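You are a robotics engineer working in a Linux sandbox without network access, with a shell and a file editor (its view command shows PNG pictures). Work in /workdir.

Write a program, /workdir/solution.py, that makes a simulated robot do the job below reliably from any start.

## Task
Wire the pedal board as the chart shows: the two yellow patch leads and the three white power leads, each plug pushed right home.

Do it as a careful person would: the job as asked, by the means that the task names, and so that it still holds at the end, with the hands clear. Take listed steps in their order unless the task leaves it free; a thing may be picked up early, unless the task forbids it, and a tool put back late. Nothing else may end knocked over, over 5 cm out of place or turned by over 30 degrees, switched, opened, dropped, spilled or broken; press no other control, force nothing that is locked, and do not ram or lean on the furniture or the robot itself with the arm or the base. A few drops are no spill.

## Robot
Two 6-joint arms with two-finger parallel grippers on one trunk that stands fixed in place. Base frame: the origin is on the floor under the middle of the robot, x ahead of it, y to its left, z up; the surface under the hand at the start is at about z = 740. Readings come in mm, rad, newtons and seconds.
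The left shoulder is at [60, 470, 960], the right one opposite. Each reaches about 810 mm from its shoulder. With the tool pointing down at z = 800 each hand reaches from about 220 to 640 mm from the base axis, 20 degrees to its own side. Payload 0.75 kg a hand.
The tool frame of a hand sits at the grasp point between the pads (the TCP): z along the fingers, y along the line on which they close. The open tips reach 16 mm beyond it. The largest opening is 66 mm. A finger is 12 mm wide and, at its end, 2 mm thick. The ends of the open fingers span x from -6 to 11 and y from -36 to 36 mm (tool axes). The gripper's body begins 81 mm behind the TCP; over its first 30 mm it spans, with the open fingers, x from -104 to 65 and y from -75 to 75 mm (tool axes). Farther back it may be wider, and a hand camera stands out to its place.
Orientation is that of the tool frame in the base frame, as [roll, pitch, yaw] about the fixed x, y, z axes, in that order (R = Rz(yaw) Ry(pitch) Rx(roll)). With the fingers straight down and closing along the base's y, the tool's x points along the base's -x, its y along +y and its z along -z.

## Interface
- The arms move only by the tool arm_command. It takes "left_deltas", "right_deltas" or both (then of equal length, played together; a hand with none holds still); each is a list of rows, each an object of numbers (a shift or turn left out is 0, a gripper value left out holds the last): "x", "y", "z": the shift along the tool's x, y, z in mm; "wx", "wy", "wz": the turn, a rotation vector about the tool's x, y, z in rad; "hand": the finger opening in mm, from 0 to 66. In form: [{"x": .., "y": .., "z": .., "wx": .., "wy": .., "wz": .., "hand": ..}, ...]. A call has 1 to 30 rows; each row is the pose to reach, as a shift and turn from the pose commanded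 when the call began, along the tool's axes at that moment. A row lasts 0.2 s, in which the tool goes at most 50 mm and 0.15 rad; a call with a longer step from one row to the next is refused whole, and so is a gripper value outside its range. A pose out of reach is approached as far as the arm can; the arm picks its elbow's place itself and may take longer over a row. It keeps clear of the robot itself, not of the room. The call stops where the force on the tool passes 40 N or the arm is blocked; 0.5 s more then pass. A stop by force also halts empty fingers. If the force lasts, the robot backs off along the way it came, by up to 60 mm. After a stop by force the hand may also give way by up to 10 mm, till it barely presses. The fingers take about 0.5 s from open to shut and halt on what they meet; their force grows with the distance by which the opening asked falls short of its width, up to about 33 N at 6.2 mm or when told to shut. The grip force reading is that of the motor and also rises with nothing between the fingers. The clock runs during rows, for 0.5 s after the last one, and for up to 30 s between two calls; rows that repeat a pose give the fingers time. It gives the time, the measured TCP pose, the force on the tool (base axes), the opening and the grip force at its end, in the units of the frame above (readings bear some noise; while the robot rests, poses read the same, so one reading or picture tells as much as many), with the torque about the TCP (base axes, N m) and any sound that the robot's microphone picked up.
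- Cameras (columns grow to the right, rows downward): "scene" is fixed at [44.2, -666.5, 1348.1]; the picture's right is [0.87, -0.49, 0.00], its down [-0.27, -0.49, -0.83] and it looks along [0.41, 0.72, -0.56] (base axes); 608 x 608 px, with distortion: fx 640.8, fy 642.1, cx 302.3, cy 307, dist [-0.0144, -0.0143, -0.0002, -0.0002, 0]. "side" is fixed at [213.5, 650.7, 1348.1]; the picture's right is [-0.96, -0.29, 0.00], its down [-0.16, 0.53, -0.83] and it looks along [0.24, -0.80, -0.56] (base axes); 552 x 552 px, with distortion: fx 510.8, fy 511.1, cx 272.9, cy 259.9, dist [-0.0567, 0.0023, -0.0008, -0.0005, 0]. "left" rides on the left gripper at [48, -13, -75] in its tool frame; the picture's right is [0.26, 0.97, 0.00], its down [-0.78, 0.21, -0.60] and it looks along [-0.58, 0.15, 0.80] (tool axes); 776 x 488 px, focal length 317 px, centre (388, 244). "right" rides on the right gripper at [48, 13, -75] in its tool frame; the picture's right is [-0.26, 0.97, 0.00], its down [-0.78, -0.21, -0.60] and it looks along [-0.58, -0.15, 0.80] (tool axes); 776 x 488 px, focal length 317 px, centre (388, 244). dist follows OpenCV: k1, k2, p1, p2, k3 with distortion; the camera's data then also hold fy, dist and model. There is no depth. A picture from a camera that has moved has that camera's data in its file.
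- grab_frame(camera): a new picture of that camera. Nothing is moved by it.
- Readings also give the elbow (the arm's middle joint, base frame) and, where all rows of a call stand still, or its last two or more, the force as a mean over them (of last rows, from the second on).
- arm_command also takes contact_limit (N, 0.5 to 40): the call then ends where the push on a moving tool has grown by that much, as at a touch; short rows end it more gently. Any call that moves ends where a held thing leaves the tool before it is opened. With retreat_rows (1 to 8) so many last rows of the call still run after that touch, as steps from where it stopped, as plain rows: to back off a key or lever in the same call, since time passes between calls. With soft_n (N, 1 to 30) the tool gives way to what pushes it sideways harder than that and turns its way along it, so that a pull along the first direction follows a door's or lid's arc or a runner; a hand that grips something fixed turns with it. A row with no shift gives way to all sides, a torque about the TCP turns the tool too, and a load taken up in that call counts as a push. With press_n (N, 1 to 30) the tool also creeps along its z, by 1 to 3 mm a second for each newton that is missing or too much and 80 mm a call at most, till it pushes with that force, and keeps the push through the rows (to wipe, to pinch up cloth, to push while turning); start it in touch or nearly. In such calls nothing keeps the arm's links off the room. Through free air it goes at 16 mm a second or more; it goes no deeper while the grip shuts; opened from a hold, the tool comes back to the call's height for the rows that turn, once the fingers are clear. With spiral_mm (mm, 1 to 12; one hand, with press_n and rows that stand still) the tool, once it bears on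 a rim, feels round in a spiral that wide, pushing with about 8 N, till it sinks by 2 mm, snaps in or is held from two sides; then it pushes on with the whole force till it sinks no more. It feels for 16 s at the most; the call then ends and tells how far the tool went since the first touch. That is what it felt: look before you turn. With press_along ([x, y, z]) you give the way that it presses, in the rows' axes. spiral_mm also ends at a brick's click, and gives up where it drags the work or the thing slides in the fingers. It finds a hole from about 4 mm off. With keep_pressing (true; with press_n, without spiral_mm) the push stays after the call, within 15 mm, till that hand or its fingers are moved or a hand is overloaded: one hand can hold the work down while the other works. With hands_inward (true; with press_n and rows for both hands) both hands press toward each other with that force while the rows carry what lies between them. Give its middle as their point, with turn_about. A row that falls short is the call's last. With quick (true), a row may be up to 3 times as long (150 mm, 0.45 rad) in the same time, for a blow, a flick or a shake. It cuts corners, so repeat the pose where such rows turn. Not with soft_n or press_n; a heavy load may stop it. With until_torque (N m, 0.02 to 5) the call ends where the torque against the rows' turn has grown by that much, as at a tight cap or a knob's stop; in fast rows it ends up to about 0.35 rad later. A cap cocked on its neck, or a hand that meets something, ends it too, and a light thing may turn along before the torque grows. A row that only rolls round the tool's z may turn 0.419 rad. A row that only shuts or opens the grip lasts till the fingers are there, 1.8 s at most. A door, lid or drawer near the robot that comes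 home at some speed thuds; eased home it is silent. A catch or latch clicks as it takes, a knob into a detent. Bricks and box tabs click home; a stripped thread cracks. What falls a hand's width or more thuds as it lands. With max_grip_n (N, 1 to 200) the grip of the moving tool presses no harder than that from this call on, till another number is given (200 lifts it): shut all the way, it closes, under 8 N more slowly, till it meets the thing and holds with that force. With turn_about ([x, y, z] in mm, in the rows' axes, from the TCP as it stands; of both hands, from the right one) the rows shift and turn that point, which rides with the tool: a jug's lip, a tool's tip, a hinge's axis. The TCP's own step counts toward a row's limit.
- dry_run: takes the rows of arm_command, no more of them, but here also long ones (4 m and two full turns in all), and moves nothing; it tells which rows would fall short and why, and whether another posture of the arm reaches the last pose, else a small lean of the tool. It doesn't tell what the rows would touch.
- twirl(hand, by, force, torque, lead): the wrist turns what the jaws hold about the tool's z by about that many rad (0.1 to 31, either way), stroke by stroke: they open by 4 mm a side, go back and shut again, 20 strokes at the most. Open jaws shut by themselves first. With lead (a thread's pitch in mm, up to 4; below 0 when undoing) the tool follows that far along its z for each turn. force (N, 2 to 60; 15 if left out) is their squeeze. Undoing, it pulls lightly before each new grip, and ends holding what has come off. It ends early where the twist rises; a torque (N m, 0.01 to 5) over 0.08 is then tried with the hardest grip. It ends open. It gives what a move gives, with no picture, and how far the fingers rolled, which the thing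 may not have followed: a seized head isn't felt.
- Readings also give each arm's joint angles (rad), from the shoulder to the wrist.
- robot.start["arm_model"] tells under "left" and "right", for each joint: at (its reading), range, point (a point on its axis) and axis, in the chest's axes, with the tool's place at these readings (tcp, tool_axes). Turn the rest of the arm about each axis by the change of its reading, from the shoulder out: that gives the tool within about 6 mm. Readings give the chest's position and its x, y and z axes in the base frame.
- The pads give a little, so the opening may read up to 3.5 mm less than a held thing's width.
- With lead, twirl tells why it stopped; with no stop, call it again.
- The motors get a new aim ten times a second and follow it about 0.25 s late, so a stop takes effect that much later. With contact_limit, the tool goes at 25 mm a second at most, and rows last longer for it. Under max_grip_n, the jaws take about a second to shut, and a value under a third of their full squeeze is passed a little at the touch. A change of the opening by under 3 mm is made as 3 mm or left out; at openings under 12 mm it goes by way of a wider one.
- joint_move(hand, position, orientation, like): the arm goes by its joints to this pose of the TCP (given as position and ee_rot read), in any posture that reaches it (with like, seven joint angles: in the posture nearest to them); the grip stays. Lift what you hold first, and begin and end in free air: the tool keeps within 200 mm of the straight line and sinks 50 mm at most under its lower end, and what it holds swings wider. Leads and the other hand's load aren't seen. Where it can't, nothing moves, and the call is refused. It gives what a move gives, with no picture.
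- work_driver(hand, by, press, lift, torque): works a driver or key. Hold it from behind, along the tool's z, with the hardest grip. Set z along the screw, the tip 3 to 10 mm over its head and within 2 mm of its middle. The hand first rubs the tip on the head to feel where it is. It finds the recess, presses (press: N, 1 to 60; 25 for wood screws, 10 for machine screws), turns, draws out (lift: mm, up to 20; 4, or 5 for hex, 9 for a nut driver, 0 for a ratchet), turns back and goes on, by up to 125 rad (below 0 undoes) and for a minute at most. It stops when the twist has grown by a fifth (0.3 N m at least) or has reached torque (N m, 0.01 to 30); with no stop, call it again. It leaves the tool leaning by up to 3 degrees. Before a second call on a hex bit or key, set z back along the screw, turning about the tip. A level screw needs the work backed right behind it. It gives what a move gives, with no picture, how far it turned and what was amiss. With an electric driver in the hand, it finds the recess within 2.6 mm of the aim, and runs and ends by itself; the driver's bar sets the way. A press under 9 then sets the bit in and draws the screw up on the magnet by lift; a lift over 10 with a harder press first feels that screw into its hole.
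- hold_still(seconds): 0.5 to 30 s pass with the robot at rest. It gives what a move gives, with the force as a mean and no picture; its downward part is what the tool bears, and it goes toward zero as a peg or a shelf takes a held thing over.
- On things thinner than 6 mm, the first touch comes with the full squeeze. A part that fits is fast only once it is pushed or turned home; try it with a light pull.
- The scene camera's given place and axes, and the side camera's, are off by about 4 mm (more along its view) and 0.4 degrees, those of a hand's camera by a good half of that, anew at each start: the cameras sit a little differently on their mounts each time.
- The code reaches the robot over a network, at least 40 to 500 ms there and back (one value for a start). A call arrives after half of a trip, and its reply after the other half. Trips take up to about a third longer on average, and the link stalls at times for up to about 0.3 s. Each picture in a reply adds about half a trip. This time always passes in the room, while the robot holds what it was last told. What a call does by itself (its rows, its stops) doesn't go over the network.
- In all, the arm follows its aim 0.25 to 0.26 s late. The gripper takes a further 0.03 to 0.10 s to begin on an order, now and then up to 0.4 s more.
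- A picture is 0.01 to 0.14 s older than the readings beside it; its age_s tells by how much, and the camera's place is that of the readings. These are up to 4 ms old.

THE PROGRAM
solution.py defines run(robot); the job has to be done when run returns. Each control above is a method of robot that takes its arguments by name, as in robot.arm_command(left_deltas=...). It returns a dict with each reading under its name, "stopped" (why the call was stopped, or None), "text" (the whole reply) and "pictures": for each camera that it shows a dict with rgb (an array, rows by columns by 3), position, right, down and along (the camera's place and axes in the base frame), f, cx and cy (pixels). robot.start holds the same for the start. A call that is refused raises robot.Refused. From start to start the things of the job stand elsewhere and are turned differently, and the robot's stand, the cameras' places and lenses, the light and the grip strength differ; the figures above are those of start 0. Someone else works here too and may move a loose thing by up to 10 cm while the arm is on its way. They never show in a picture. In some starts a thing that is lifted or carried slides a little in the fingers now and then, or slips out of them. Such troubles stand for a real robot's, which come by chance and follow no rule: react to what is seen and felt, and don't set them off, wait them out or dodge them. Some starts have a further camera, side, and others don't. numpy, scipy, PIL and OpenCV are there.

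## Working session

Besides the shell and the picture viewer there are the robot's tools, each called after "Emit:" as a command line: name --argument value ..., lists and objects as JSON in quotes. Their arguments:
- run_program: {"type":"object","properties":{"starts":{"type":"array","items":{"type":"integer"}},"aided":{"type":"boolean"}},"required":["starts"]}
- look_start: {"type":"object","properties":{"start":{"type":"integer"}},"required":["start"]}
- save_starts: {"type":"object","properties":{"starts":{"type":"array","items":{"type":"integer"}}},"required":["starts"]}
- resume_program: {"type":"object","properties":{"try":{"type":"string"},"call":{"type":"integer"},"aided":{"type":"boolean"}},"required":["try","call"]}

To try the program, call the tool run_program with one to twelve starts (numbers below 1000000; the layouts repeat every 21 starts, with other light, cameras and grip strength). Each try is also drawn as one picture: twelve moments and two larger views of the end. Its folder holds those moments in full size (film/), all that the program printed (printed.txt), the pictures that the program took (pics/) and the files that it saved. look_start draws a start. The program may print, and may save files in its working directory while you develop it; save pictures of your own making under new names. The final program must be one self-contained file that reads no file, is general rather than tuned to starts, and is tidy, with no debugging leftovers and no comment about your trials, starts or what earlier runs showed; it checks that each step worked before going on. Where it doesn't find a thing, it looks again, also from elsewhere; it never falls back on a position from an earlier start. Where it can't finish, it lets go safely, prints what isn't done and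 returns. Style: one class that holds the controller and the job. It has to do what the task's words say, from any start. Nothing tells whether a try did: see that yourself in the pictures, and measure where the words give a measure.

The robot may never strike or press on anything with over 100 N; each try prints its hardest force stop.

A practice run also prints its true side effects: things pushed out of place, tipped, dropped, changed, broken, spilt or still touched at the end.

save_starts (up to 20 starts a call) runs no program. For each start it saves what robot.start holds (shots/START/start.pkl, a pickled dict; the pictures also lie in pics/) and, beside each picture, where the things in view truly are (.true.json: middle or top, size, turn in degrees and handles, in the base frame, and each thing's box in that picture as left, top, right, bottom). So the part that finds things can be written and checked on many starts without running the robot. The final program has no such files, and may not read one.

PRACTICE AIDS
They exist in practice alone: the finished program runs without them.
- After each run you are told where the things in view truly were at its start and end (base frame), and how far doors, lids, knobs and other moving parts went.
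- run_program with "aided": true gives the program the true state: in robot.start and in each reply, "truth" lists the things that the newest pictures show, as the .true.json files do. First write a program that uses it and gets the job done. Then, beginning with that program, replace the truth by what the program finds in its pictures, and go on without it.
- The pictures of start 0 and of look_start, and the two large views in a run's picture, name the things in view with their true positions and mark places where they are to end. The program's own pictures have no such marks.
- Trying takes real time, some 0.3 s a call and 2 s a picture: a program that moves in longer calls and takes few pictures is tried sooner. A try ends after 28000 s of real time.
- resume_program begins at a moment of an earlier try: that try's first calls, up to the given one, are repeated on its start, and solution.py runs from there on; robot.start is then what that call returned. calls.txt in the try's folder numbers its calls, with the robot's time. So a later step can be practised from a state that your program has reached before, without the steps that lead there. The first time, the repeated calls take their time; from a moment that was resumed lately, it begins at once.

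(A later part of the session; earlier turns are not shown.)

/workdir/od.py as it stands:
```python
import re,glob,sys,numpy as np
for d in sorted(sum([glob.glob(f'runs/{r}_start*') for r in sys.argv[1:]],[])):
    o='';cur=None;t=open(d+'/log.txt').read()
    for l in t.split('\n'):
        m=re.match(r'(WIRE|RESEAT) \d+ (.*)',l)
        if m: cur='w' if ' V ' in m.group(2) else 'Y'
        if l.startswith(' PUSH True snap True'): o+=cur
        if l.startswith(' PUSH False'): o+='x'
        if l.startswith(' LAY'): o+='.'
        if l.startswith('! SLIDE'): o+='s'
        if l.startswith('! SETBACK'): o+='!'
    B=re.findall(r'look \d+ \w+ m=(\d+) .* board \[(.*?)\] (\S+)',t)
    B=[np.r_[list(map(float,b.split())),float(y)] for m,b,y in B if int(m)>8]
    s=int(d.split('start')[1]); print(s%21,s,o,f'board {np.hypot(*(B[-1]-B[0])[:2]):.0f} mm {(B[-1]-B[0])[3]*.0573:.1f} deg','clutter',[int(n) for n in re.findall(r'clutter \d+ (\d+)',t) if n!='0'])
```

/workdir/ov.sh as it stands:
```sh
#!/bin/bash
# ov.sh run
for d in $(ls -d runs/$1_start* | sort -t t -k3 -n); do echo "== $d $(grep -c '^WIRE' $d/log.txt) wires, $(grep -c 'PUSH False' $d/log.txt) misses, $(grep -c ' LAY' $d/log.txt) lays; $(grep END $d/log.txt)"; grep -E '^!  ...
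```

Emit:
run_program --starts '[120,121,122,123,124,125,126,127,128,131,133,140]' --aided true

```text
start 120: the program ran to its end; ended at 581 s after 362 calls; force stops 0; side effects: none; picture: runs/030_start120/film.png
truly, at the start (base frame, mm): yellow patch lead middle [343.0, 67.0, 743.0]; yellow patch plug middle [453.0, 94.0, 747.0], turned 91.0 degrees; yellow patch plug middle [454.0, 46.0, 747.0], turned 91.0 degrees; yellow patch lead middle [346.0, -152.0, 743.0]; yellow patch plug middle [455.0, -122.0, 747.0], turned 93.0 degrees; yellow patch plug middle [457.0, -170.0, 747.0], turned 93.0 degrees; white power lead middle [282.0, 205.0, 742.0]; white power plug middle [391.0, 176.0, 745.0], turned 62.0 degrees; white power plug middle [369.0, 133.0, 745.0], turned 62.0 degrees; white power lead middle [363.0, -31.0, 742.0]; white power plug middle [476.0, -28.0, 745.0], turned 79.0 degrees; white power plug middle [467.0, -75.0, 745.0], turned 79.0 degrees; white power lead middle [260.0, -244.0, 742.0]; white power plug middle [373.0, -240.0, 745.0], turned 80.0 degrees; white power plug middle [364.0, -287.0, 745.0], turned 80.0 degrees; pedal board middle [579.0, -52.0, 782.0], turned -90.0 degrees
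truly, at the end (base frame, mm): yellow patch lead middle [421.0, 13.0, 768.0]; yellow patch plug middle [522.0, 103.0, 786.0], turned 90.0 degrees; yellow patch plug middle [521.0, -76.0, 786.0], turned 89.0 degrees; yellow patch lead middle [412.0, -182.0, 765.0]; yellow patch plug middle [520.0, -157.0, 786.0], turned 90.0 degrees; yellow patch plug middle [520.0, -207.0, 786.0], turned 90.0 degrees; white power lead middle [404.0, 96.0, 764.0]; white power plug middle [512.0, 143.0, 786.0], turned 90.0 degrees; white power plug middle [511.0, 54.0, 786.0], turned 89.0 degrees; white power lead middle [404.0, -75.0, 763.0]; white power plug middle [511.0, -26.0, 786.0], turned 90.0 degrees; white power plug middle [510.0, -116.0, 786.0], turned 90.0 degrees; white power lead middle [423.0, -115.0, 773.0]; white power plug middle [511.0, 14.0, 786.0], turned 90.0 degrees; white power plug middle [509.0, -246.0, 786.0], turned 90.0 degrees; red-tipped pole piece middle [330.0, 355.0, 754.0], turned -90.0 degrees
truly, parts that move: brown flat box left front ear turns from 90 (shut) to 0 (open) degrees: -0 at the start, -0 to -0 on the way, -0 at the end

start 121: the program ran to its end; ended at 745 s after 390 calls; force stops 0; side effects: none; picture: runs/030_start121/film.png
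truly, at the start (base frame, mm): yellow patch lead middle [310.0, 237.0, 743.0]; yellow patch plug middle [423.0, 244.0, 747.0], turned 82.0 degrees; yellow patch plug middle [416.0, 197.0, 747.0], turned 82.0 degrees; yellow patch lead middle [326.0, 61.0, 743.0]; yellow patch plug middle [438.0, 62.0, 747.0], turned 80.0 degrees; yellow patch plug middle [430.0, 15.0, 747.0], turned 76.0 degrees; white power lead middle [365.0, 414.0, 742.0]; white power plug middle [478.0, 414.0, 745.0], turned 78.0 degrees; white power plug middle [468.0, 367.0, 745.0], turned 78.0 degrees; white power lead middle [367.0, 126.0, 742.0]; white power plug middle [478.0, 146.0, 745.0], turned 88.0 degrees; white power plug middle [476.0, 98.0, 745.0], turned 88.0 degrees; white power lead middle [308.0, -14.0, 742.0]; white power plug middle [418.0, -41.0, 745.0], turned 65.0 degrees; white power plug middle [397.0, -84.0, 745.0], turned 62.0 degrees; pedal board middle [589.0, 160.0, 782.0], turned -93.0 degrees
truly, at the end (base frame, mm): yellow patch lead middle [435.0, 234.0, 766.0]; yellow patch plug middle [539.0, 318.0, 786.0], turned 87.0 degrees; yellow patch plug middle [529.0, 138.0, 786.0], turned 87.0 degrees; yellow patch lead middle [415.0, 41.0, 765.0]; yellow patch plug middle [524.0, 58.0, 786.0], turned 87.0 degrees; yellow patch plug middle [522.0, 8.0, 786.0], turned 87.0 degrees; white power lead middle [421.0, 316.0, 764.0]; white power plug middle [531.0, 358.0, 786.0], turned 87.0 degrees; white power plug middle [526.0, 268.0, 786.0], turned 87.0 degrees; white power lead middle [412.0, 147.0, 763.0]; white power plug middle [521.0, 188.0, 786.0], turned 87.0 degrees; white power plug middle [516.0, 99.0, 786.0], turned 87.0 degrees; white power lead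 middle [429.0, 103.0, 773.0]; white power plug middle [524.0, 228.0, 786.0], turned 87.0 degrees; white power plug middle [509.0, -31.0, 785.0], turned 87.0 degrees; brown flat box left front ear middle [410.0, -362.0, 741.0], turned to -0.0 degrees (shut 90.0, open 0.0)
truly, parts that move: brown flat box inner wall turns from 90 (shut) to 0 (open) degrees: -0 at the start, -0 to -0 on the way, -0 at the end; brown flat box left front ear turns from 90 (shut) to 0 (open) degrees: -0 at the start, -0 to -0 on the way, -0 at the end

start 122: the program ran to its end; ended at 1028 s after 540 calls; force stops 0; side effects: none; picture: runs/030_start122/film.png
truly, at the start (base frame, mm): yellow patch lead middle [286.0, 134.0, 743.0]; yellow patch plug middle [398.0, 121.0, 747.0], turned 71.0 degrees; yellow patch plug middle [383.0, 76.0, 747.0], turned 71.0 degrees; yellow patch lead middle [283.0, -79.0, 746.0]; yellow patch plug middle [392.0, -124.0, 747.0], turned 57.0 degrees; yellow patch plug middle [354.0, -162.0, 747.0], turned 57.0 degrees; white power lead middle [338.0, 262.0, 742.0]; white power plug middle [451.0, 266.0, 745.0], turned 80.0 degrees; white power plug middle [442.0, 219.0, 745.0], turned 80.0 degrees; white power lead middle [352.0, -83.0, 743.0]; white power plug middle [454.0, -46.0, 745.0], turned 92.0 degrees; white power plug middle [469.0, -94.0, 745.0], turned 96.0 degrees; white power lead middle [365.0, -150.0, 743.0]; white power plug middle [476.0, -171.0, 745.0], turned 67.0 degrees; white power plug middle [457.0, -215.0, 745.0], turned 67.0 degrees; pedal board middle [582.0, -14.0, 782.0], turned -93.0 degrees
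truly, at the end (base frame, mm): yellow patch lead middle [428.0, 57.0, 765.0]; yellow patch plug middle [532.0, 144.0, 786.0], turned 87.0 degrees; yellow patch plug middle [523.0, -36.0, 786.0], turned 87.0 degrees; yellow patch lead middle [411.0, -131.0, 765.0]; yellow patch plug middle [519.0, -116.0, 786.0], turned 87.0 degrees; yellow patch plug middle [517.0, -166.0, 786.0], turned 87.0 degrees; white power lead middle [414.0, 141.0, 764.0]; white power plug middle [523.0, 184.0, 786.0], turned 87.0 degrees; white power plug middle [519.0, 94.0, 786.0], turned 87.0 degrees; white power lead middle [419.0, -20.0, 762.0]; white power plug middle [515.0, 14.0, 786.0], turned 87.0 degrees; white power plug middle [511.0, -75.0, 786.0], turned 87.0 degrees; white power lead middle [426.0, -71.0, 772.0]; white power plug middle [517.0, 54.0, 786.0], turned 88.0 degrees; white power plug middle [505.0, -205.0, 786.0], turned 87.0 degrees; red-tipped pole piece middle [330.0, 355.0, 754.0], turned -90.0 degrees
truly, parts that move: brown flat box left front ear turns from 90 (shut) to 0 (open) degrees: -0 at the start, -0 to -0 on the way, -0 at the end

start 123: the program ran to its end; ended at 671 s after 394 calls; force stops 0; side effects: none; picture: runs/030_start123/film.png
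truly, at the start (base frame, mm): yellow patch lead middle [345.0, 250.0, 743.0]; yellow patch plug middle [461.0, 251.0, 747.0], turned 66.0 degrees; yellow patch plug middle [442.0, 208.0, 747.0], turned 66.0 degrees; yellow patch lead middle [282.0, 87.0, 744.0]; yellow patch plug middle [392.0, 113.0, 747.0], turned 91.0 degrees; yellow patch plug middle [393.0, 65.0, 747.0], turned 91.0 degrees; white power lead middle [270.0, 289.0, 742.0]; white power plug middle [383.0, 281.0, 745.0], turned 74.0 degrees; white power plug middle [369.0, 235.0, 745.0], turned 74.0 degrees; white power lead middle [354.0, 112.0, 742.0]; white power plug middle [465.0, 134.0, 745.0], turned 89.0 degrees; white power plug middle [465.0, 86.0, 745.0], turned 89.0 degrees; white power lead middle [366.0, -19.0, 742.0]; white power plug middle [478.0, -36.0, 745.0], turned 69.0 degrees; white power plug middle [460.0, -81.0, 745.0], turned 69.0 degrees; blue-tipped pole piece middle [416.0, 505.0, 754.0], turned -90.0 degrees
truly, at the end (base frame, mm): yellow patch lead middle [447.0, 184.0, 770.0]; yellow patch plug middle [530.0, 298.0, 786.0], turned 98.0 degrees; yellow patch plug middle [554.0, 120.0, 786.0], turned 97.0 degrees; yellow patch lead middle [462.0, 3.0, 765.0]; yellow patch plug middle [565.0, 41.0, 786.0], turned 98.0 degrees; yellow patch plug middle [572.0, -9.0, 786.0], turned 98.0 degrees; white power lead middle [415.0, 274.0, 765.0]; white power plug middle [515.0, 337.0, 786.0], turned 98.0 degrees; white power plug middle [527.0, 247.0, 786.0], turned 98.0 degrees; white power lead middle [438.0, 106.0, 763.0]; white power plug middle [538.0, 168.0, 786.0], turned 98.0 degrees; white power plug middle [550.0, 79.0, 786.0], turned 98.0 degrees; white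 power lead middle [464.0, 65.0, 772.0]; white power plug middle [532.0, 208.0, 786.0], turned 98.0 degrees; white power plug middle [567.0, -50.0, 786.0], turned 97.0 degrees; brown flat box left front ear middle [410.0, -362.0, 741.0], turned to -0.0 degrees (shut 90.0, open 0.0)
truly, parts that move: brown flat box inner wall turns from 90 (shut) to 0 (open) degrees: -0 at the start, -0 to -0 on the way, -0 at the end; brown flat box left front ear turns from 90 (shut) to 0 (open) degrees: -0 at the start, -0 to -0 on the way, -0 at the end

start 124: the program ran to its end; ended at 881 s after 417 calls; force stops 0; side effects: none; picture: runs/030_start124/film.png
truly, at the start (base frame, mm): yellow patch lead middle [309.0, 155.0, 743.0]; yellow patch plug middle [422.0, 146.0, 747.0], turned 73.0 degrees; yellow patch plug middle [408.0, 100.0, 747.0], turned 73.0 degrees; yellow patch lead middle [353.0, -100.0, 743.0]; yellow patch plug middle [455.0, -50.0, 747.0], turned 104.0 degrees; yellow patch plug middle [466.0, -96.0, 747.0], turned 104.0 degrees; white power lead middle [323.0, 251.0, 742.0]; white power plug middle [435.0, 270.0, 745.0], turned 87.0 degrees; white power plug middle [432.0, 222.0, 745.0], turned 87.0 degrees; white power lead middle [371.0, 50.0, 742.0]; white power plug middle [483.0, 62.0, 745.0], turned 84.0 degrees; white power plug middle [478.0, 14.0, 745.0], turned 84.0 degrees; white power lead middle [330.0, -188.0, 742.0]; white power plug middle [436.0, -147.0, 745.0], turned 99.0 degrees; white power plug middle [443.0, -195.0, 745.0], turned 99.0 degrees; pedal board middle [580.0, 63.0, 782.0], turned -90.0 degrees
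truly, at the end (base frame, mm): yellow patch lead middle [422.0, 127.0, 766.0]; yellow patch plug middle [521.0, 217.0, 786.0], turned 90.0 degrees; yellow patch plug middle [522.0, 38.0, 786.0], turned 90.0 degrees; yellow patch lead middle [414.0, -68.0, 765.0]; yellow patch plug middle [522.0, -42.0, 786.0], turned 90.0 degrees; yellow patch plug middle [522.0, -92.0, 786.0], turned 90.0 degrees; white power lead middle [404.0, 209.0, 764.0]; white power plug middle [511.0, 257.0, 786.0], turned 90.0 degrees; white power plug middle [511.0, 167.0, 786.0], turned 90.0 degrees; white power lead middle [405.0, 44.0, 763.0]; white power plug middle [511.0, 87.0, 786.0], turned 90.0 degrees; white power plug middle [512.0, -3.0, 786.0], turned 90.0 degrees; white power lead middle [425.0, -3.0, 772.0]; white power plug middle [511.0, 127.0, 786.0], turned 91.0 degrees; white power plug middle [512.0, -132.0, 786.0], turned 90.0 degrees; red-tipped pole piece middle [380.0, 405.0, 754.0], turned -90.0 degrees
truly, parts that move: brown flat box left front ear turns from 90 (shut) to 0 (open) degrees: -0 at the start, -0 to -0 on the way, -0 at the end

start 125: the program ran to its end; ended at 923 s after 470 calls; force stops 0; side effects: none; picture: runs/030_start125/film.png
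truly, at the start (base frame, mm): yellow patch lead middle [312.0, 9.0, 743.0]; yellow patch plug middle [399.0, 80.0, 747.0], turned 118.0 degrees; yellow patch plug middle [422.0, 38.0, 747.0], turned 118.0 degrees; yellow patch lead middle [264.0, -155.0, 743.0]; yellow patch plug middle [370.0, -115.0, 747.0], turned 98.0 degrees; yellow patch plug middle [377.0, -163.0, 747.0], turned 98.0 degrees; white power lead middle [287.0, 205.0, 742.0]; white power plug middle [400.0, 199.0, 745.0], turned 75.0 degrees; white power plug middle [388.0, 153.0, 745.0], turned 75.0 degrees; white power lead middle [279.0, -69.0, 742.0]; white power plug middle [381.0, -20.0, 745.0], turned 104.0 degrees; white power plug middle [392.0, -67.0, 745.0], turned 104.0 degrees; white power lead middle [332.0, -221.0, 742.0]; white power plug middle [444.0, -203.0, 745.0], turned 87.0 degrees; white power plug middle [441.0, -251.0, 745.0], turned 87.0 degrees; pedal board middle [560.0, -36.0, 782.0], turned -89.0 degrees
truly, at the end (base frame, mm): yellow patch lead middle [402.0, 23.0, 769.0]; yellow patch plug middle [500.0, 117.0, 786.0], turned 92.0 degrees; yellow patch plug middle [505.0, -63.0, 786.0], turned 91.0 degrees; yellow patch lead middle [400.0, -169.0, 766.0]; yellow patch plug middle [507.0, -143.0, 786.0], turned 92.0 degrees; yellow patch plug middle [509.0, -193.0, 786.0], turned 92.0 degrees; white power lead middle [383.0, 109.0, 764.0]; white power plug middle [489.0, 157.0, 786.0], turned 92.0 degrees; white power plug middle [491.0, 67.0, 786.0], turned 92.0 degrees; white power lead middle [388.0, -55.0, 763.0]; white power plug middle [493.0, -13.0, 786.0], turned 92.0 degrees; white power plug middle [496.0, -103.0, 786.0], turned 91.0 degrees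; white power lead middle [408.0, -104.0, 774.0]; white power plug middle [492.0, 27.0, 785.0], turned 93.0 degrees; white power plug middle [500.0, -233.0, 786.0], turned 91.0 degrees; red-tipped pole piece middle [330.0, 355.0, 754.0], turned -90.0 degrees
truly, parts that move: brown flat box left front ear turns from 90 (shut) to 0 (open) degrees: -0 at the start, -0 to -0 on the way, -0 at the end

start 126: the program ran to its end; ended at 802 s after 439 calls; force stops 0; side effects: none; picture: runs/030_start126/film.png
truly, at the start (base frame, mm): yellow patch lead middle [341.0, 82.0, 743.0]; yellow patch plug middle [450.0, 112.0, 747.0], turned 93.0 degrees; yellow patch plug middle [453.0, 64.0, 747.0], turned 93.0 degrees; yellow patch lead middle [357.0, -93.0, 743.0]; yellow patch plug middle [469.0, -107.0, 747.0], turned 70.0 degrees; yellow patch plug middle [453.0, -152.0, 747.0], turned 70.0 degrees; white power lead middle [346.0, 177.0, 742.0]; white power plug middle [456.0, 205.0, 745.0], turned 92.0 degrees; white power plug middle [457.0, 157.0, 745.0], turned 92.0 degrees; white power lead middle [342.0, 14.0, 742.0]; white power plug middle [455.0, 22.0, 745.0], turned 82.0 degrees; white power plug middle [448.0, -25.0, 745.0], turned 82.0 degrees; white power lead middle [311.0, -277.0, 742.0]; white power plug middle [418.0, -241.0, 745.0], turned 96.0 degrees; white power plug middle [423.0, -289.0, 745.0], turned 96.0 degrees; red-tipped pole piece middle [380.0, 355.0, 754.0], turned -90.0 degrees
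truly, at the end (base frame, mm): yellow patch lead middle [424.0, 32.0, 769.0]; yellow patch plug middle [525.0, 122.0, 786.0], turned 90.0 degrees; yellow patch plug middle [523.0, -57.0, 786.0], turned 89.0 degrees; yellow patch lead middle [414.0, -165.0, 769.0]; yellow patch plug middle [523.0, -138.0, 786.0], turned 89.0 degrees; yellow patch plug middle [522.0, -188.0, 786.0], turned 89.0 degrees; white power lead middle [407.0, 115.0, 766.0]; white power plug middle [515.0, 162.0, 786.0], turned 90.0 degrees; white power plug middle [514.0, 73.0, 786.0], turned 89.0 degrees; white power lead middle [406.0, -55.0, 764.0]; white power plug middle [514.0, -7.0, 786.0], turned 90.0 degrees; white power plug middle [513.0, -97.0, 786.0], turned 89.0 degrees; white power lead middle [432.0, -100.0, 776.0]; white power plug middle [514.0, 32.0, 786.0], turned -90.0 degrees; white power plug middle [512.0, -227.0, 786.0], turned 90.0 degrees; red-tipped pole piece middle [380.0, 355.0, 754.0], turned -90.0 degrees
truly, parts that move: brown flat box left front ear turns from 90 (shut) to 0 (open) degrees: -0 at the start, -0 to -0 on the way, -0 at the end

start 127: the program ran to its end; ended at 552 s after 346 calls; force stops 0; side effects: none; picture: runs/030_start127/film.png
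truly, at the start (base frame, mm): yellow patch lead middle [315.0, 102.0, 743.0]; yellow patch plug middle [426.0, 83.0, 747.0], turned 68.0 degrees; yellow patch plug middle [408.0, 38.0, 747.0], turned 68.0 degrees; yellow patch lead middle [301.0, -116.0, 743.0]; yellow patch plug middle [412.0, -98.0, 747.0], turned 87.0 degrees; yellow patch plug middle [409.0, -146.0, 747.0], turned 87.0 degrees; white power lead middle [271.0, 186.0, 742.0]; white power plug middle [384.0, 184.0, 745.0], turned 77.0 degrees; white power plug middle [373.0, 138.0, 745.0], turned 77.0 degrees; white power lead middle [315.0, -39.0, 742.0]; white power plug middle [425.0, -11.0, 745.0], turned 92.0 degrees; white power plug middle [426.0, -59.0, 745.0], turned 92.0 degrees; white power lead middle [313.0, -239.0, 742.0]; white power plug middle [426.0, -237.0, 745.0], turned 79.0 degrees; white power plug middle [416.0, -284.0, 745.0], turned 79.0 degrees; pedal board middle [559.0, -19.0, 782.0], turned -85.0 degrees
truly, at the end (base frame, mm): yellow patch lead middle [395.0, 32.0, 769.0]; yellow patch plug middle [487.0, 130.0, 786.0], turned 95.0 degrees; yellow patch plug middle [502.0, -49.0, 786.0], turned 94.0 degrees; yellow patch lead middle [404.0, -164.0, 765.0]; yellow patch plug middle [509.0, -129.0, 786.0], turned 95.0 degrees; yellow patch plug middle [513.0, -179.0, 786.0], turned 95.0 degrees; white power lead middle [371.0, 112.0, 765.0]; white power plug middle [473.0, 169.0, 786.0], turned 95.0 degrees; white power plug middle [481.0, 79.0, 786.0], turned 95.0 degrees; white power lead middle [386.0, -58.0, 763.0]; white power plug middle [488.0, 0.0, 786.0], turned 95.0 degrees; white power plug middle [495.0, -90.0, 786.0], turned 95.0 degrees; white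 power lead middle [409.0, -97.0, 773.0]; white power plug middle [484.0, 39.0, 786.0], turned 95.0 degrees; white power plug middle [507.0, -220.0, 786.0], turned 95.0 degrees; red-tipped pole piece middle [330.0, 355.0, 754.0], turned -90.0 degrees
truly, parts that move: brown flat box left front ear turns from 90 (shut) to 0 (open) degrees: -0 at the start, -0 to -0 on the way, -0 at the end

start 128: the program ran to its end; ended at 664 s after 413 calls; force stops 0; side effects: none; picture: runs/030_start128/film.png
truly, at the start (base frame, mm): yellow patch lead middle [308.0, 115.0, 743.0]; yellow patch plug middle [420.0, 131.0, 747.0], turned 86.0 degrees; yellow patch plug middle [417.0, 83.0, 747.0], turned 86.0 degrees; yellow patch lead middle [255.0, -135.0, 743.0]; yellow patch plug middle [366.0, -111.0, 747.0], turned 90.0 degrees; yellow patch plug middle [366.0, -159.0, 747.0], turned 90.0 degrees; white power lead middle [330.0, 210.0, 742.0]; white power plug middle [439.0, 241.0, 745.0], turned 94.0 degrees; white power plug middle [442.0, 193.0, 745.0], turned 94.0 degrees; white power lead middle [315.0, -15.0, 742.0]; white power plug middle [426.0, 7.0, 745.0], turned 89.0 degrees; white power plug middle [425.0, -41.0, 745.0], turned 89.0 degrees; white power lead middle [295.0, -275.0, 742.0]; white power plug middle [406.0, -254.0, 745.0], turned 88.0 degrees; white power plug middle [404.0, -302.0, 745.0], turned 88.0 degrees; pedal board middle [570.0, 7.0, 782.0], turned -86.0 degrees
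truly, at the end (base frame, mm): yellow patch lead middle [410.0, 61.0, 769.0]; yellow patch plug middle [504.0, 159.0, 786.0], turned 94.0 degrees; yellow patch plug middle [515.0, -21.0, 786.0], turned 93.0 degrees; yellow patch lead middle [414.0, -132.0, 765.0]; yellow patch plug middle [520.0, -101.0, 786.0], turned 94.0 degrees; yellow patch plug middle [523.0, -150.0, 786.0], turned 94.0 degrees; white power lead middle [387.0, 146.0, 766.0]; white power plug middle [491.0, 198.0, 786.0], turned 94.0 degrees; white power plug middle [497.0, 108.0, 786.0], turned 94.0 degrees; white power lead middle [398.0, -27.0, 764.0]; white power plug middle [502.0, 28.0, 786.0], turned 94.0 degrees; white power plug middle [507.0, -61.0, 786.0], turned 94.0 degrees; white power lead middle [420.0, -67.0, 774.0]; white power plug middle [499.0, 68.0, 786.0], turned 95.0 degrees; white power plug middle [515.0, -191.0, 786.0], turned 93.0 degrees; red-tipped pole piece middle [330.0, 355.0, 754.0], turned -90.0 degrees
truly, parts that move: brown flat box left front ear turns from 90 (shut) to 0 (open) degrees: -0 at the start, -0 to -0 on the way, -0 at the end

start 131: the program ran to its end; ended at 673 s after 404 calls; force stops 0; side effects: none; picture: runs/030_start131/film.png
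truly, at the start (base frame, mm): yellow patch lead middle [301.0, 197.0, 743.0]; yellow patch plug middle [414.0, 191.0, 747.0], turned 75.0 degrees; yellow patch plug middle [402.0, 145.0, 747.0], turned 75.0 degrees; yellow patch lead middle [308.0, -9.0, 744.0]; yellow patch plug middle [421.0, -5.0, 747.0], turned 82.0 degrees; yellow patch plug middle [412.0, -52.0, 747.0], turned 79.0 degrees; white power lead middle [307.0, 331.0, 742.0]; white power plug middle [418.0, 308.0, 745.0], turned 66.0 degrees; white power plug middle [398.0, 264.0, 745.0], turned 66.0 degrees; white power lead middle [332.0, 56.0, 742.0]; white power plug middle [441.0, 86.0, 745.0], turned 93.0 degrees; white power plug middle [444.0, 38.0, 745.0], turned 93.0 degrees; white power lead middle [284.0, -168.0, 742.0]; white power plug middle [385.0, -119.0, 745.0], turned 104.0 degrees; white power plug middle [397.0, -165.0, 745.0], turned 104.0 degrees; pedal board middle [579.0, 95.0, 782.0], turned -86.0 degrees
truly, at the end (base frame, mm): yellow patch lead middle [416.0, 149.0, 768.0]; yellow patch plug middle [510.0, 246.0, 786.0], turned 94.0 degrees; yellow patch plug middle [522.0, 67.0, 786.0], turned 93.0 degrees; yellow patch lead middle [421.0, -43.0, 765.0]; yellow patch plug middle [527.0, -13.0, 786.0], turned 94.0 degrees; yellow patch plug middle [530.0, -63.0, 786.0], turned 94.0 degrees; white power lead middle [393.0, 231.0, 765.0]; white power plug middle [497.0, 285.0, 786.0], turned 94.0 degrees; white power plug middle [503.0, 196.0, 786.0], turned 94.0 degrees; white power lead middle [405.0, 60.0, 763.0]; white power plug middle [508.0, 116.0, 786.0], turned 94.0 degrees; white power plug middle [514.0, 26.0, 786.0], turned 94.0 degrees; white power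 lead middle [427.0, 20.0, 774.0]; white power plug middle [506.0, 156.0, 786.0], turned 94.0 degrees; white power plug middle [523.0, -104.0, 786.0], turned 94.0 degrees; white rewound pickup middle [490.0, -313.0, 749.0], turned -6.0 degrees
truly, parts that move: brown flat box left front ear turns from 90 (shut) to 0 (open) degrees: -0 at the start, -0 to -0 on the way, -0 at the end

start 133: the program ran to its end; ended at 758 s after 445 calls; force stops 0; side effects: none; picture: runs/030_start133/film.png
truly, at the start (base frame, mm): yellow patch lead middle [252.0, 150.0, 744.0]; yellow patch plug middle [362.0, 177.0, 747.0], turned 92.0 degrees; yellow patch plug middle [363.0, 128.0, 747.0], turned 89.0 degrees; yellow patch lead middle [307.0, -62.0, 743.0]; yellow patch plug middle [414.0, -27.0, 747.0], turned 96.0 degrees; yellow patch plug middle [419.0, -75.0, 747.0], turned 96.0 degrees; white power lead middle [344.0, 236.0, 742.0]; white power plug middle [454.0, 261.0, 745.0], turned 90.0 degrees; white power plug middle [454.0, 213.0, 745.0], turned 90.0 degrees; white power lead middle [306.0, 101.0, 742.0]; white power plug middle [417.0, 82.0, 745.0], turned 68.0 degrees; white power plug middle [399.0, 37.0, 745.0], turned 68.0 degrees; white power lead middle [324.0, -220.0, 742.0]; white power plug middle [408.0, -145.0, 745.0], turned 120.0 degrees; white power plug middle [432.0, -186.0, 745.0], turned 120.0 degrees; blue-tipped pole piece middle [366.0, 455.0, 754.0], turned -90.0 degrees
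truly, at the end (base frame, mm): yellow patch lead middle [425.0, 151.0, 766.0]; yellow patch plug middle [530.0, 233.0, 786.0], turned 86.0 degrees; yellow patch plug middle [517.0, 54.0, 786.0], turned 86.0 degrees; yellow patch lead middle [402.0, -43.0, 765.0]; yellow patch plug middle [511.0, -26.0, 786.0], turned 86.0 degrees; yellow patch plug middle [508.0, -76.0, 786.0], turned 86.0 degrees; white power lead middle [413.0, 234.0, 764.0]; white power plug middle [523.0, 274.0, 786.0], turned 86.0 degrees; white power plug middle [517.0, 184.0, 786.0], turned 86.0 degrees; white power lead middle [401.0, 69.0, 763.0]; white power plug middle [511.0, 104.0, 786.0], turned 86.0 degrees; white power plug middle [504.0, 15.0, 786.0], turned 86.0 degrees; white power lead middle [417.0, 21.0, 772.0]; white power plug middle [514.0, 144.0, 786.0], turned 86.0 degrees; white power plug middle [495.0, -115.0, 786.0], turned 85.0 degrees; white rewound pickup middle [490.0, -313.0, 749.0], turned -6.0 degrees
truly, parts that move: brown flat box left front ear turns from 90 (shut) to 0 (open) degrees: -0 at the start, -0 to -0 on the way, -0 at the end

start 140: the program ran to its end; ended at 817 s after 390 calls; force stops 0; side effects: none; picture: runs/030_start140/film.png
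truly, at the start (base frame, mm): yellow patch lead middle [315.0, 273.0, 743.0]; yellow patch plug middle [421.0, 234.0, 747.0], turned 57.0 degrees; yellow patch plug middle [395.0, 193.0, 747.0], turned 57.0 degrees; yellow patch lead middle [332.0, 37.0, 743.0]; yellow patch plug middle [445.0, 34.0, 747.0], turned 76.0 degrees; yellow patch plug middle [434.0, -13.0, 747.0], turned 76.0 degrees; white power lead middle [304.0, 360.0, 742.0]; white power plug middle [417.0, 353.0, 745.0], turned 74.0 degrees; white power plug middle [404.0, 307.0, 745.0], turned 74.0 degrees; white power lead middle [368.0, 127.0, 742.0]; white power plug middle [480.0, 146.0, 745.0], turned 87.0 degrees; white power plug middle [477.0, 98.0, 745.0], turned 87.0 degrees; white power lead middle [368.0, -173.0, 742.0]; white power plug middle [457.0, -103.0, 745.0], turned 116.0 degrees; white power plug middle [478.0, -146.0, 745.0], turned 116.0 degrees; red-tipped pole piece middle [380.0, 505.0, 754.0], turned -90.0 degrees
truly, at the end (base frame, mm): yellow patch lead middle [456.0, 212.0, 768.0]; yellow patch plug middle [558.0, 299.0, 786.0], turned 89.0 degrees; yellow patch plug middle [554.0, 120.0, 786.0], turned 88.0 degrees; yellow patch lead middle [442.0, 16.0, 769.0]; yellow patch plug middle [552.0, 40.0, 786.0], turned 89.0 degrees; yellow patch plug middle [550.0, -10.0, 786.0], turned 89.0 degrees; white power lead middle [440.0, 297.0, 766.0]; white power plug middle [549.0, 340.0, 786.0], turned 89.0 degrees; white power plug middle [546.0, 250.0, 786.0], turned 89.0 degrees; white power lead middle [437.0, 123.0, 762.0]; white power plug middle [545.0, 170.0, 786.0], turned 89.0 degrees; white power plug middle [542.0, 80.0, 786.0], turned 89.0 degrees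; white power lead middle [456.0, 82.0, 771.0]; white power plug middle [546.0, 210.0, 786.0], turned 89.0 degrees; white power plug middle [539.0, -50.0, 786.0], turned 88.0 degrees; brown flat box left front ear middle [410.0, -362.0, 741.0], turned to -0.0 degrees (shut 90.0, open 0.0)
truly, parts that move: brown flat box inner wall turns from 90 (shut) to 0 (open) degrees: -0 at the start, -0 to -0 on the way, -0 at the end; brown flat box left front ear turns from 90 (shut) to 0 (open) degrees: -0 at the start, -0 to -0 on the way, -0 at the end
```

```bash
cd /workdir && ./ov.sh 030 | cut -c1-220 | head -120; python3 od.py 030 | cut -c1-220
```

```text
== runs/030_start120 11 wires, 0 misses, 1 lays; END real 1413 calls 362
INSPECT 360 y155:0.2 y-25:-0.1 y-105:-0.1 y-155:0.1 w65:-0.1 w-195:-0.0 w25:-0.0 w-65:-0.0 w195:-0.1 w105:-0.1
== runs/030_start121 13 wires, 0 misses, 2 lays; END real 1652 calls 390
! SLIDE 125 CHORUS IN site 10 by [-2 -25]
INSPECT 388 y-105:-0.1 y-155:0.2 y155:0.1 y-25:-0.3 w195:0.2 w105:-0.1 w25:-0.1 w-65:0.3 w65:-0.1 w-195:0.3
== runs/030_start122 18 wires, 1 misses, 7 lays; END real 2192 calls 540
! SLIDE 144 DELAY IN site 10 by [51 -9]
INSPECT 538 y155:0.2 y-25:0.3 y-105:-0.0 y-155:0.0 w25:0.1 w-65:0.0 w65:0.0 w-195:-0.1 w195:-0.0 w105:-0.2
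== runs/030_start123 13 wires, 0 misses, 3 lays; END real 1640 calls 394
INSPECT 392 y155:0.2 y-25:-0.1 y-105:0.0 y-155:0.1 w65:-0.2 w-195:-0.3 w25:-0.3 w-65:-0.0 w195:0.0 w105:-0.1
== runs/030_start124 14 wires, 0 misses, 4 lays; END real 1953 calls 417
INSPECT 415 y155:0.2 y-25:0.2 y-105:-0.3 y-155:0.1 w25:0.0 w-65:0.4 w65:-0.1 w-195:0.0 w195:-0.1 w105:0.0
== runs/030_start125 15 wires, 0 misses, 5 lays; END real 2075 calls 470
INSPECT 468 y155:0.1 y-25:0.1 y-105:-0.3 y-155:0.1 w195:0.1 w105:-0.1 w65:0.5 w-195:-0.2 w25:0.1 w-65:0.1
== runs/030_start126 14 wires, 0 misses, 3 lays; END real 1831 calls 439
! SETBACK 349 ['advance', 'wire', 'wire', 'insert']
Setback: the plug is held back
! SLIDE 358 POWER 12 V site 10 by [17 19]
INSPECT 437 y155:-0.1 y-25:0.3 y-105:0.1 y-155:0.1 w65:-0.0 w-195:-0.0 w195:-0.1 w105:0.0 w25:-0.2 w-65:0.1
== runs/030_start127 11 wires, 0 misses, 1 lays; END real 1345 calls 346
INSPECT 344 y-105:-0.2 y-155:0.2 y155:0.2 y-25:0.0 w25:0.0 w-65:0.1 w65:0.0 w-195:-0.3 w195:-0.0 w105:0.1
== runs/030_start128 13 wires, 0 misses, 3 lays; END real 1526 calls 413
INSPECT 411 y155:0.1 y-25:-0.0 y-105:-0.2 y-155:-0.1 w65:-0.1 w-195:-0.3 w195:-0.1 w105:-0.3 w25:-0.0 w-65:-0.0
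== runs/030_start131 13 wires, 0 misses, 3 lays; END real 1538 calls 404
INSPECT 402 y-105:-0.1 y-155:-0.0 y155:0.1 y-25:-0.1 w25:-0.2 w-65:-0.2 w65:-0.1 w-195:-0.1 w195:-0.0 w105:-0.1
== runs/030_start133 16 wires, 1 misses, 5 lays; END real 1726 calls 445
! SLIDE 150 FUZZ OUT site 10 by [-2 25]
INSPECT 443 y-105:-0.1 y-155:0.1 y155:0.2 y-25:-0.0 w65:-0.1 w-195:0.0 w25:-0.1 w-65:0.1 w195:-0.1 w105:-0.0
== runs/030_start140 13 wires, 0 misses, 3 lays; END real 1726 calls 390
INSPECT 388 y-105:0.0 y-155:0.2 y155:0.1 y-25:-0.0 w25:-0.3 w-65:0.0 w195:-0.1 w105:-0.2 w65:-0.3 w-195:-0.2
15 120 .YYYYwwwwww board 4 mm -0.9 deg clutter []
16 121 ..YYsYYwwwwww board 4 mm 0.1 deg clutter [64]
17 122 ......s.YYYYwwwxwww board 5 mm -0.2 deg clutter [36]
18 123 ..YYYYwwwww.w board 2 mm 1.0 deg clutter []
19 124 ...YYYYwwww.ww board 5 mm -0.5 deg clutter []
20 125 ....YYY.Ywwwwww board 7 mm 2.9 deg clutter []
0 126 ..YYYYwwww!.sww board 4 mm -0.8 deg clutter [12]
1 127 .YYYYwwwwww board 5 mm -1.2 deg clutter []
2 128 ...YYYYwwwwww board 5 mm 0.1 deg clutter []
5 131 ..YYYYwwww.ww board 10 mm -0.9 deg clutter []
7 133 ....YYsYYwwxww.ww board 0 mm 0.5 deg clutter [28]
14 140 ..YYYYwwww.ww board 6 mm -0.2 deg clutter [1]
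```

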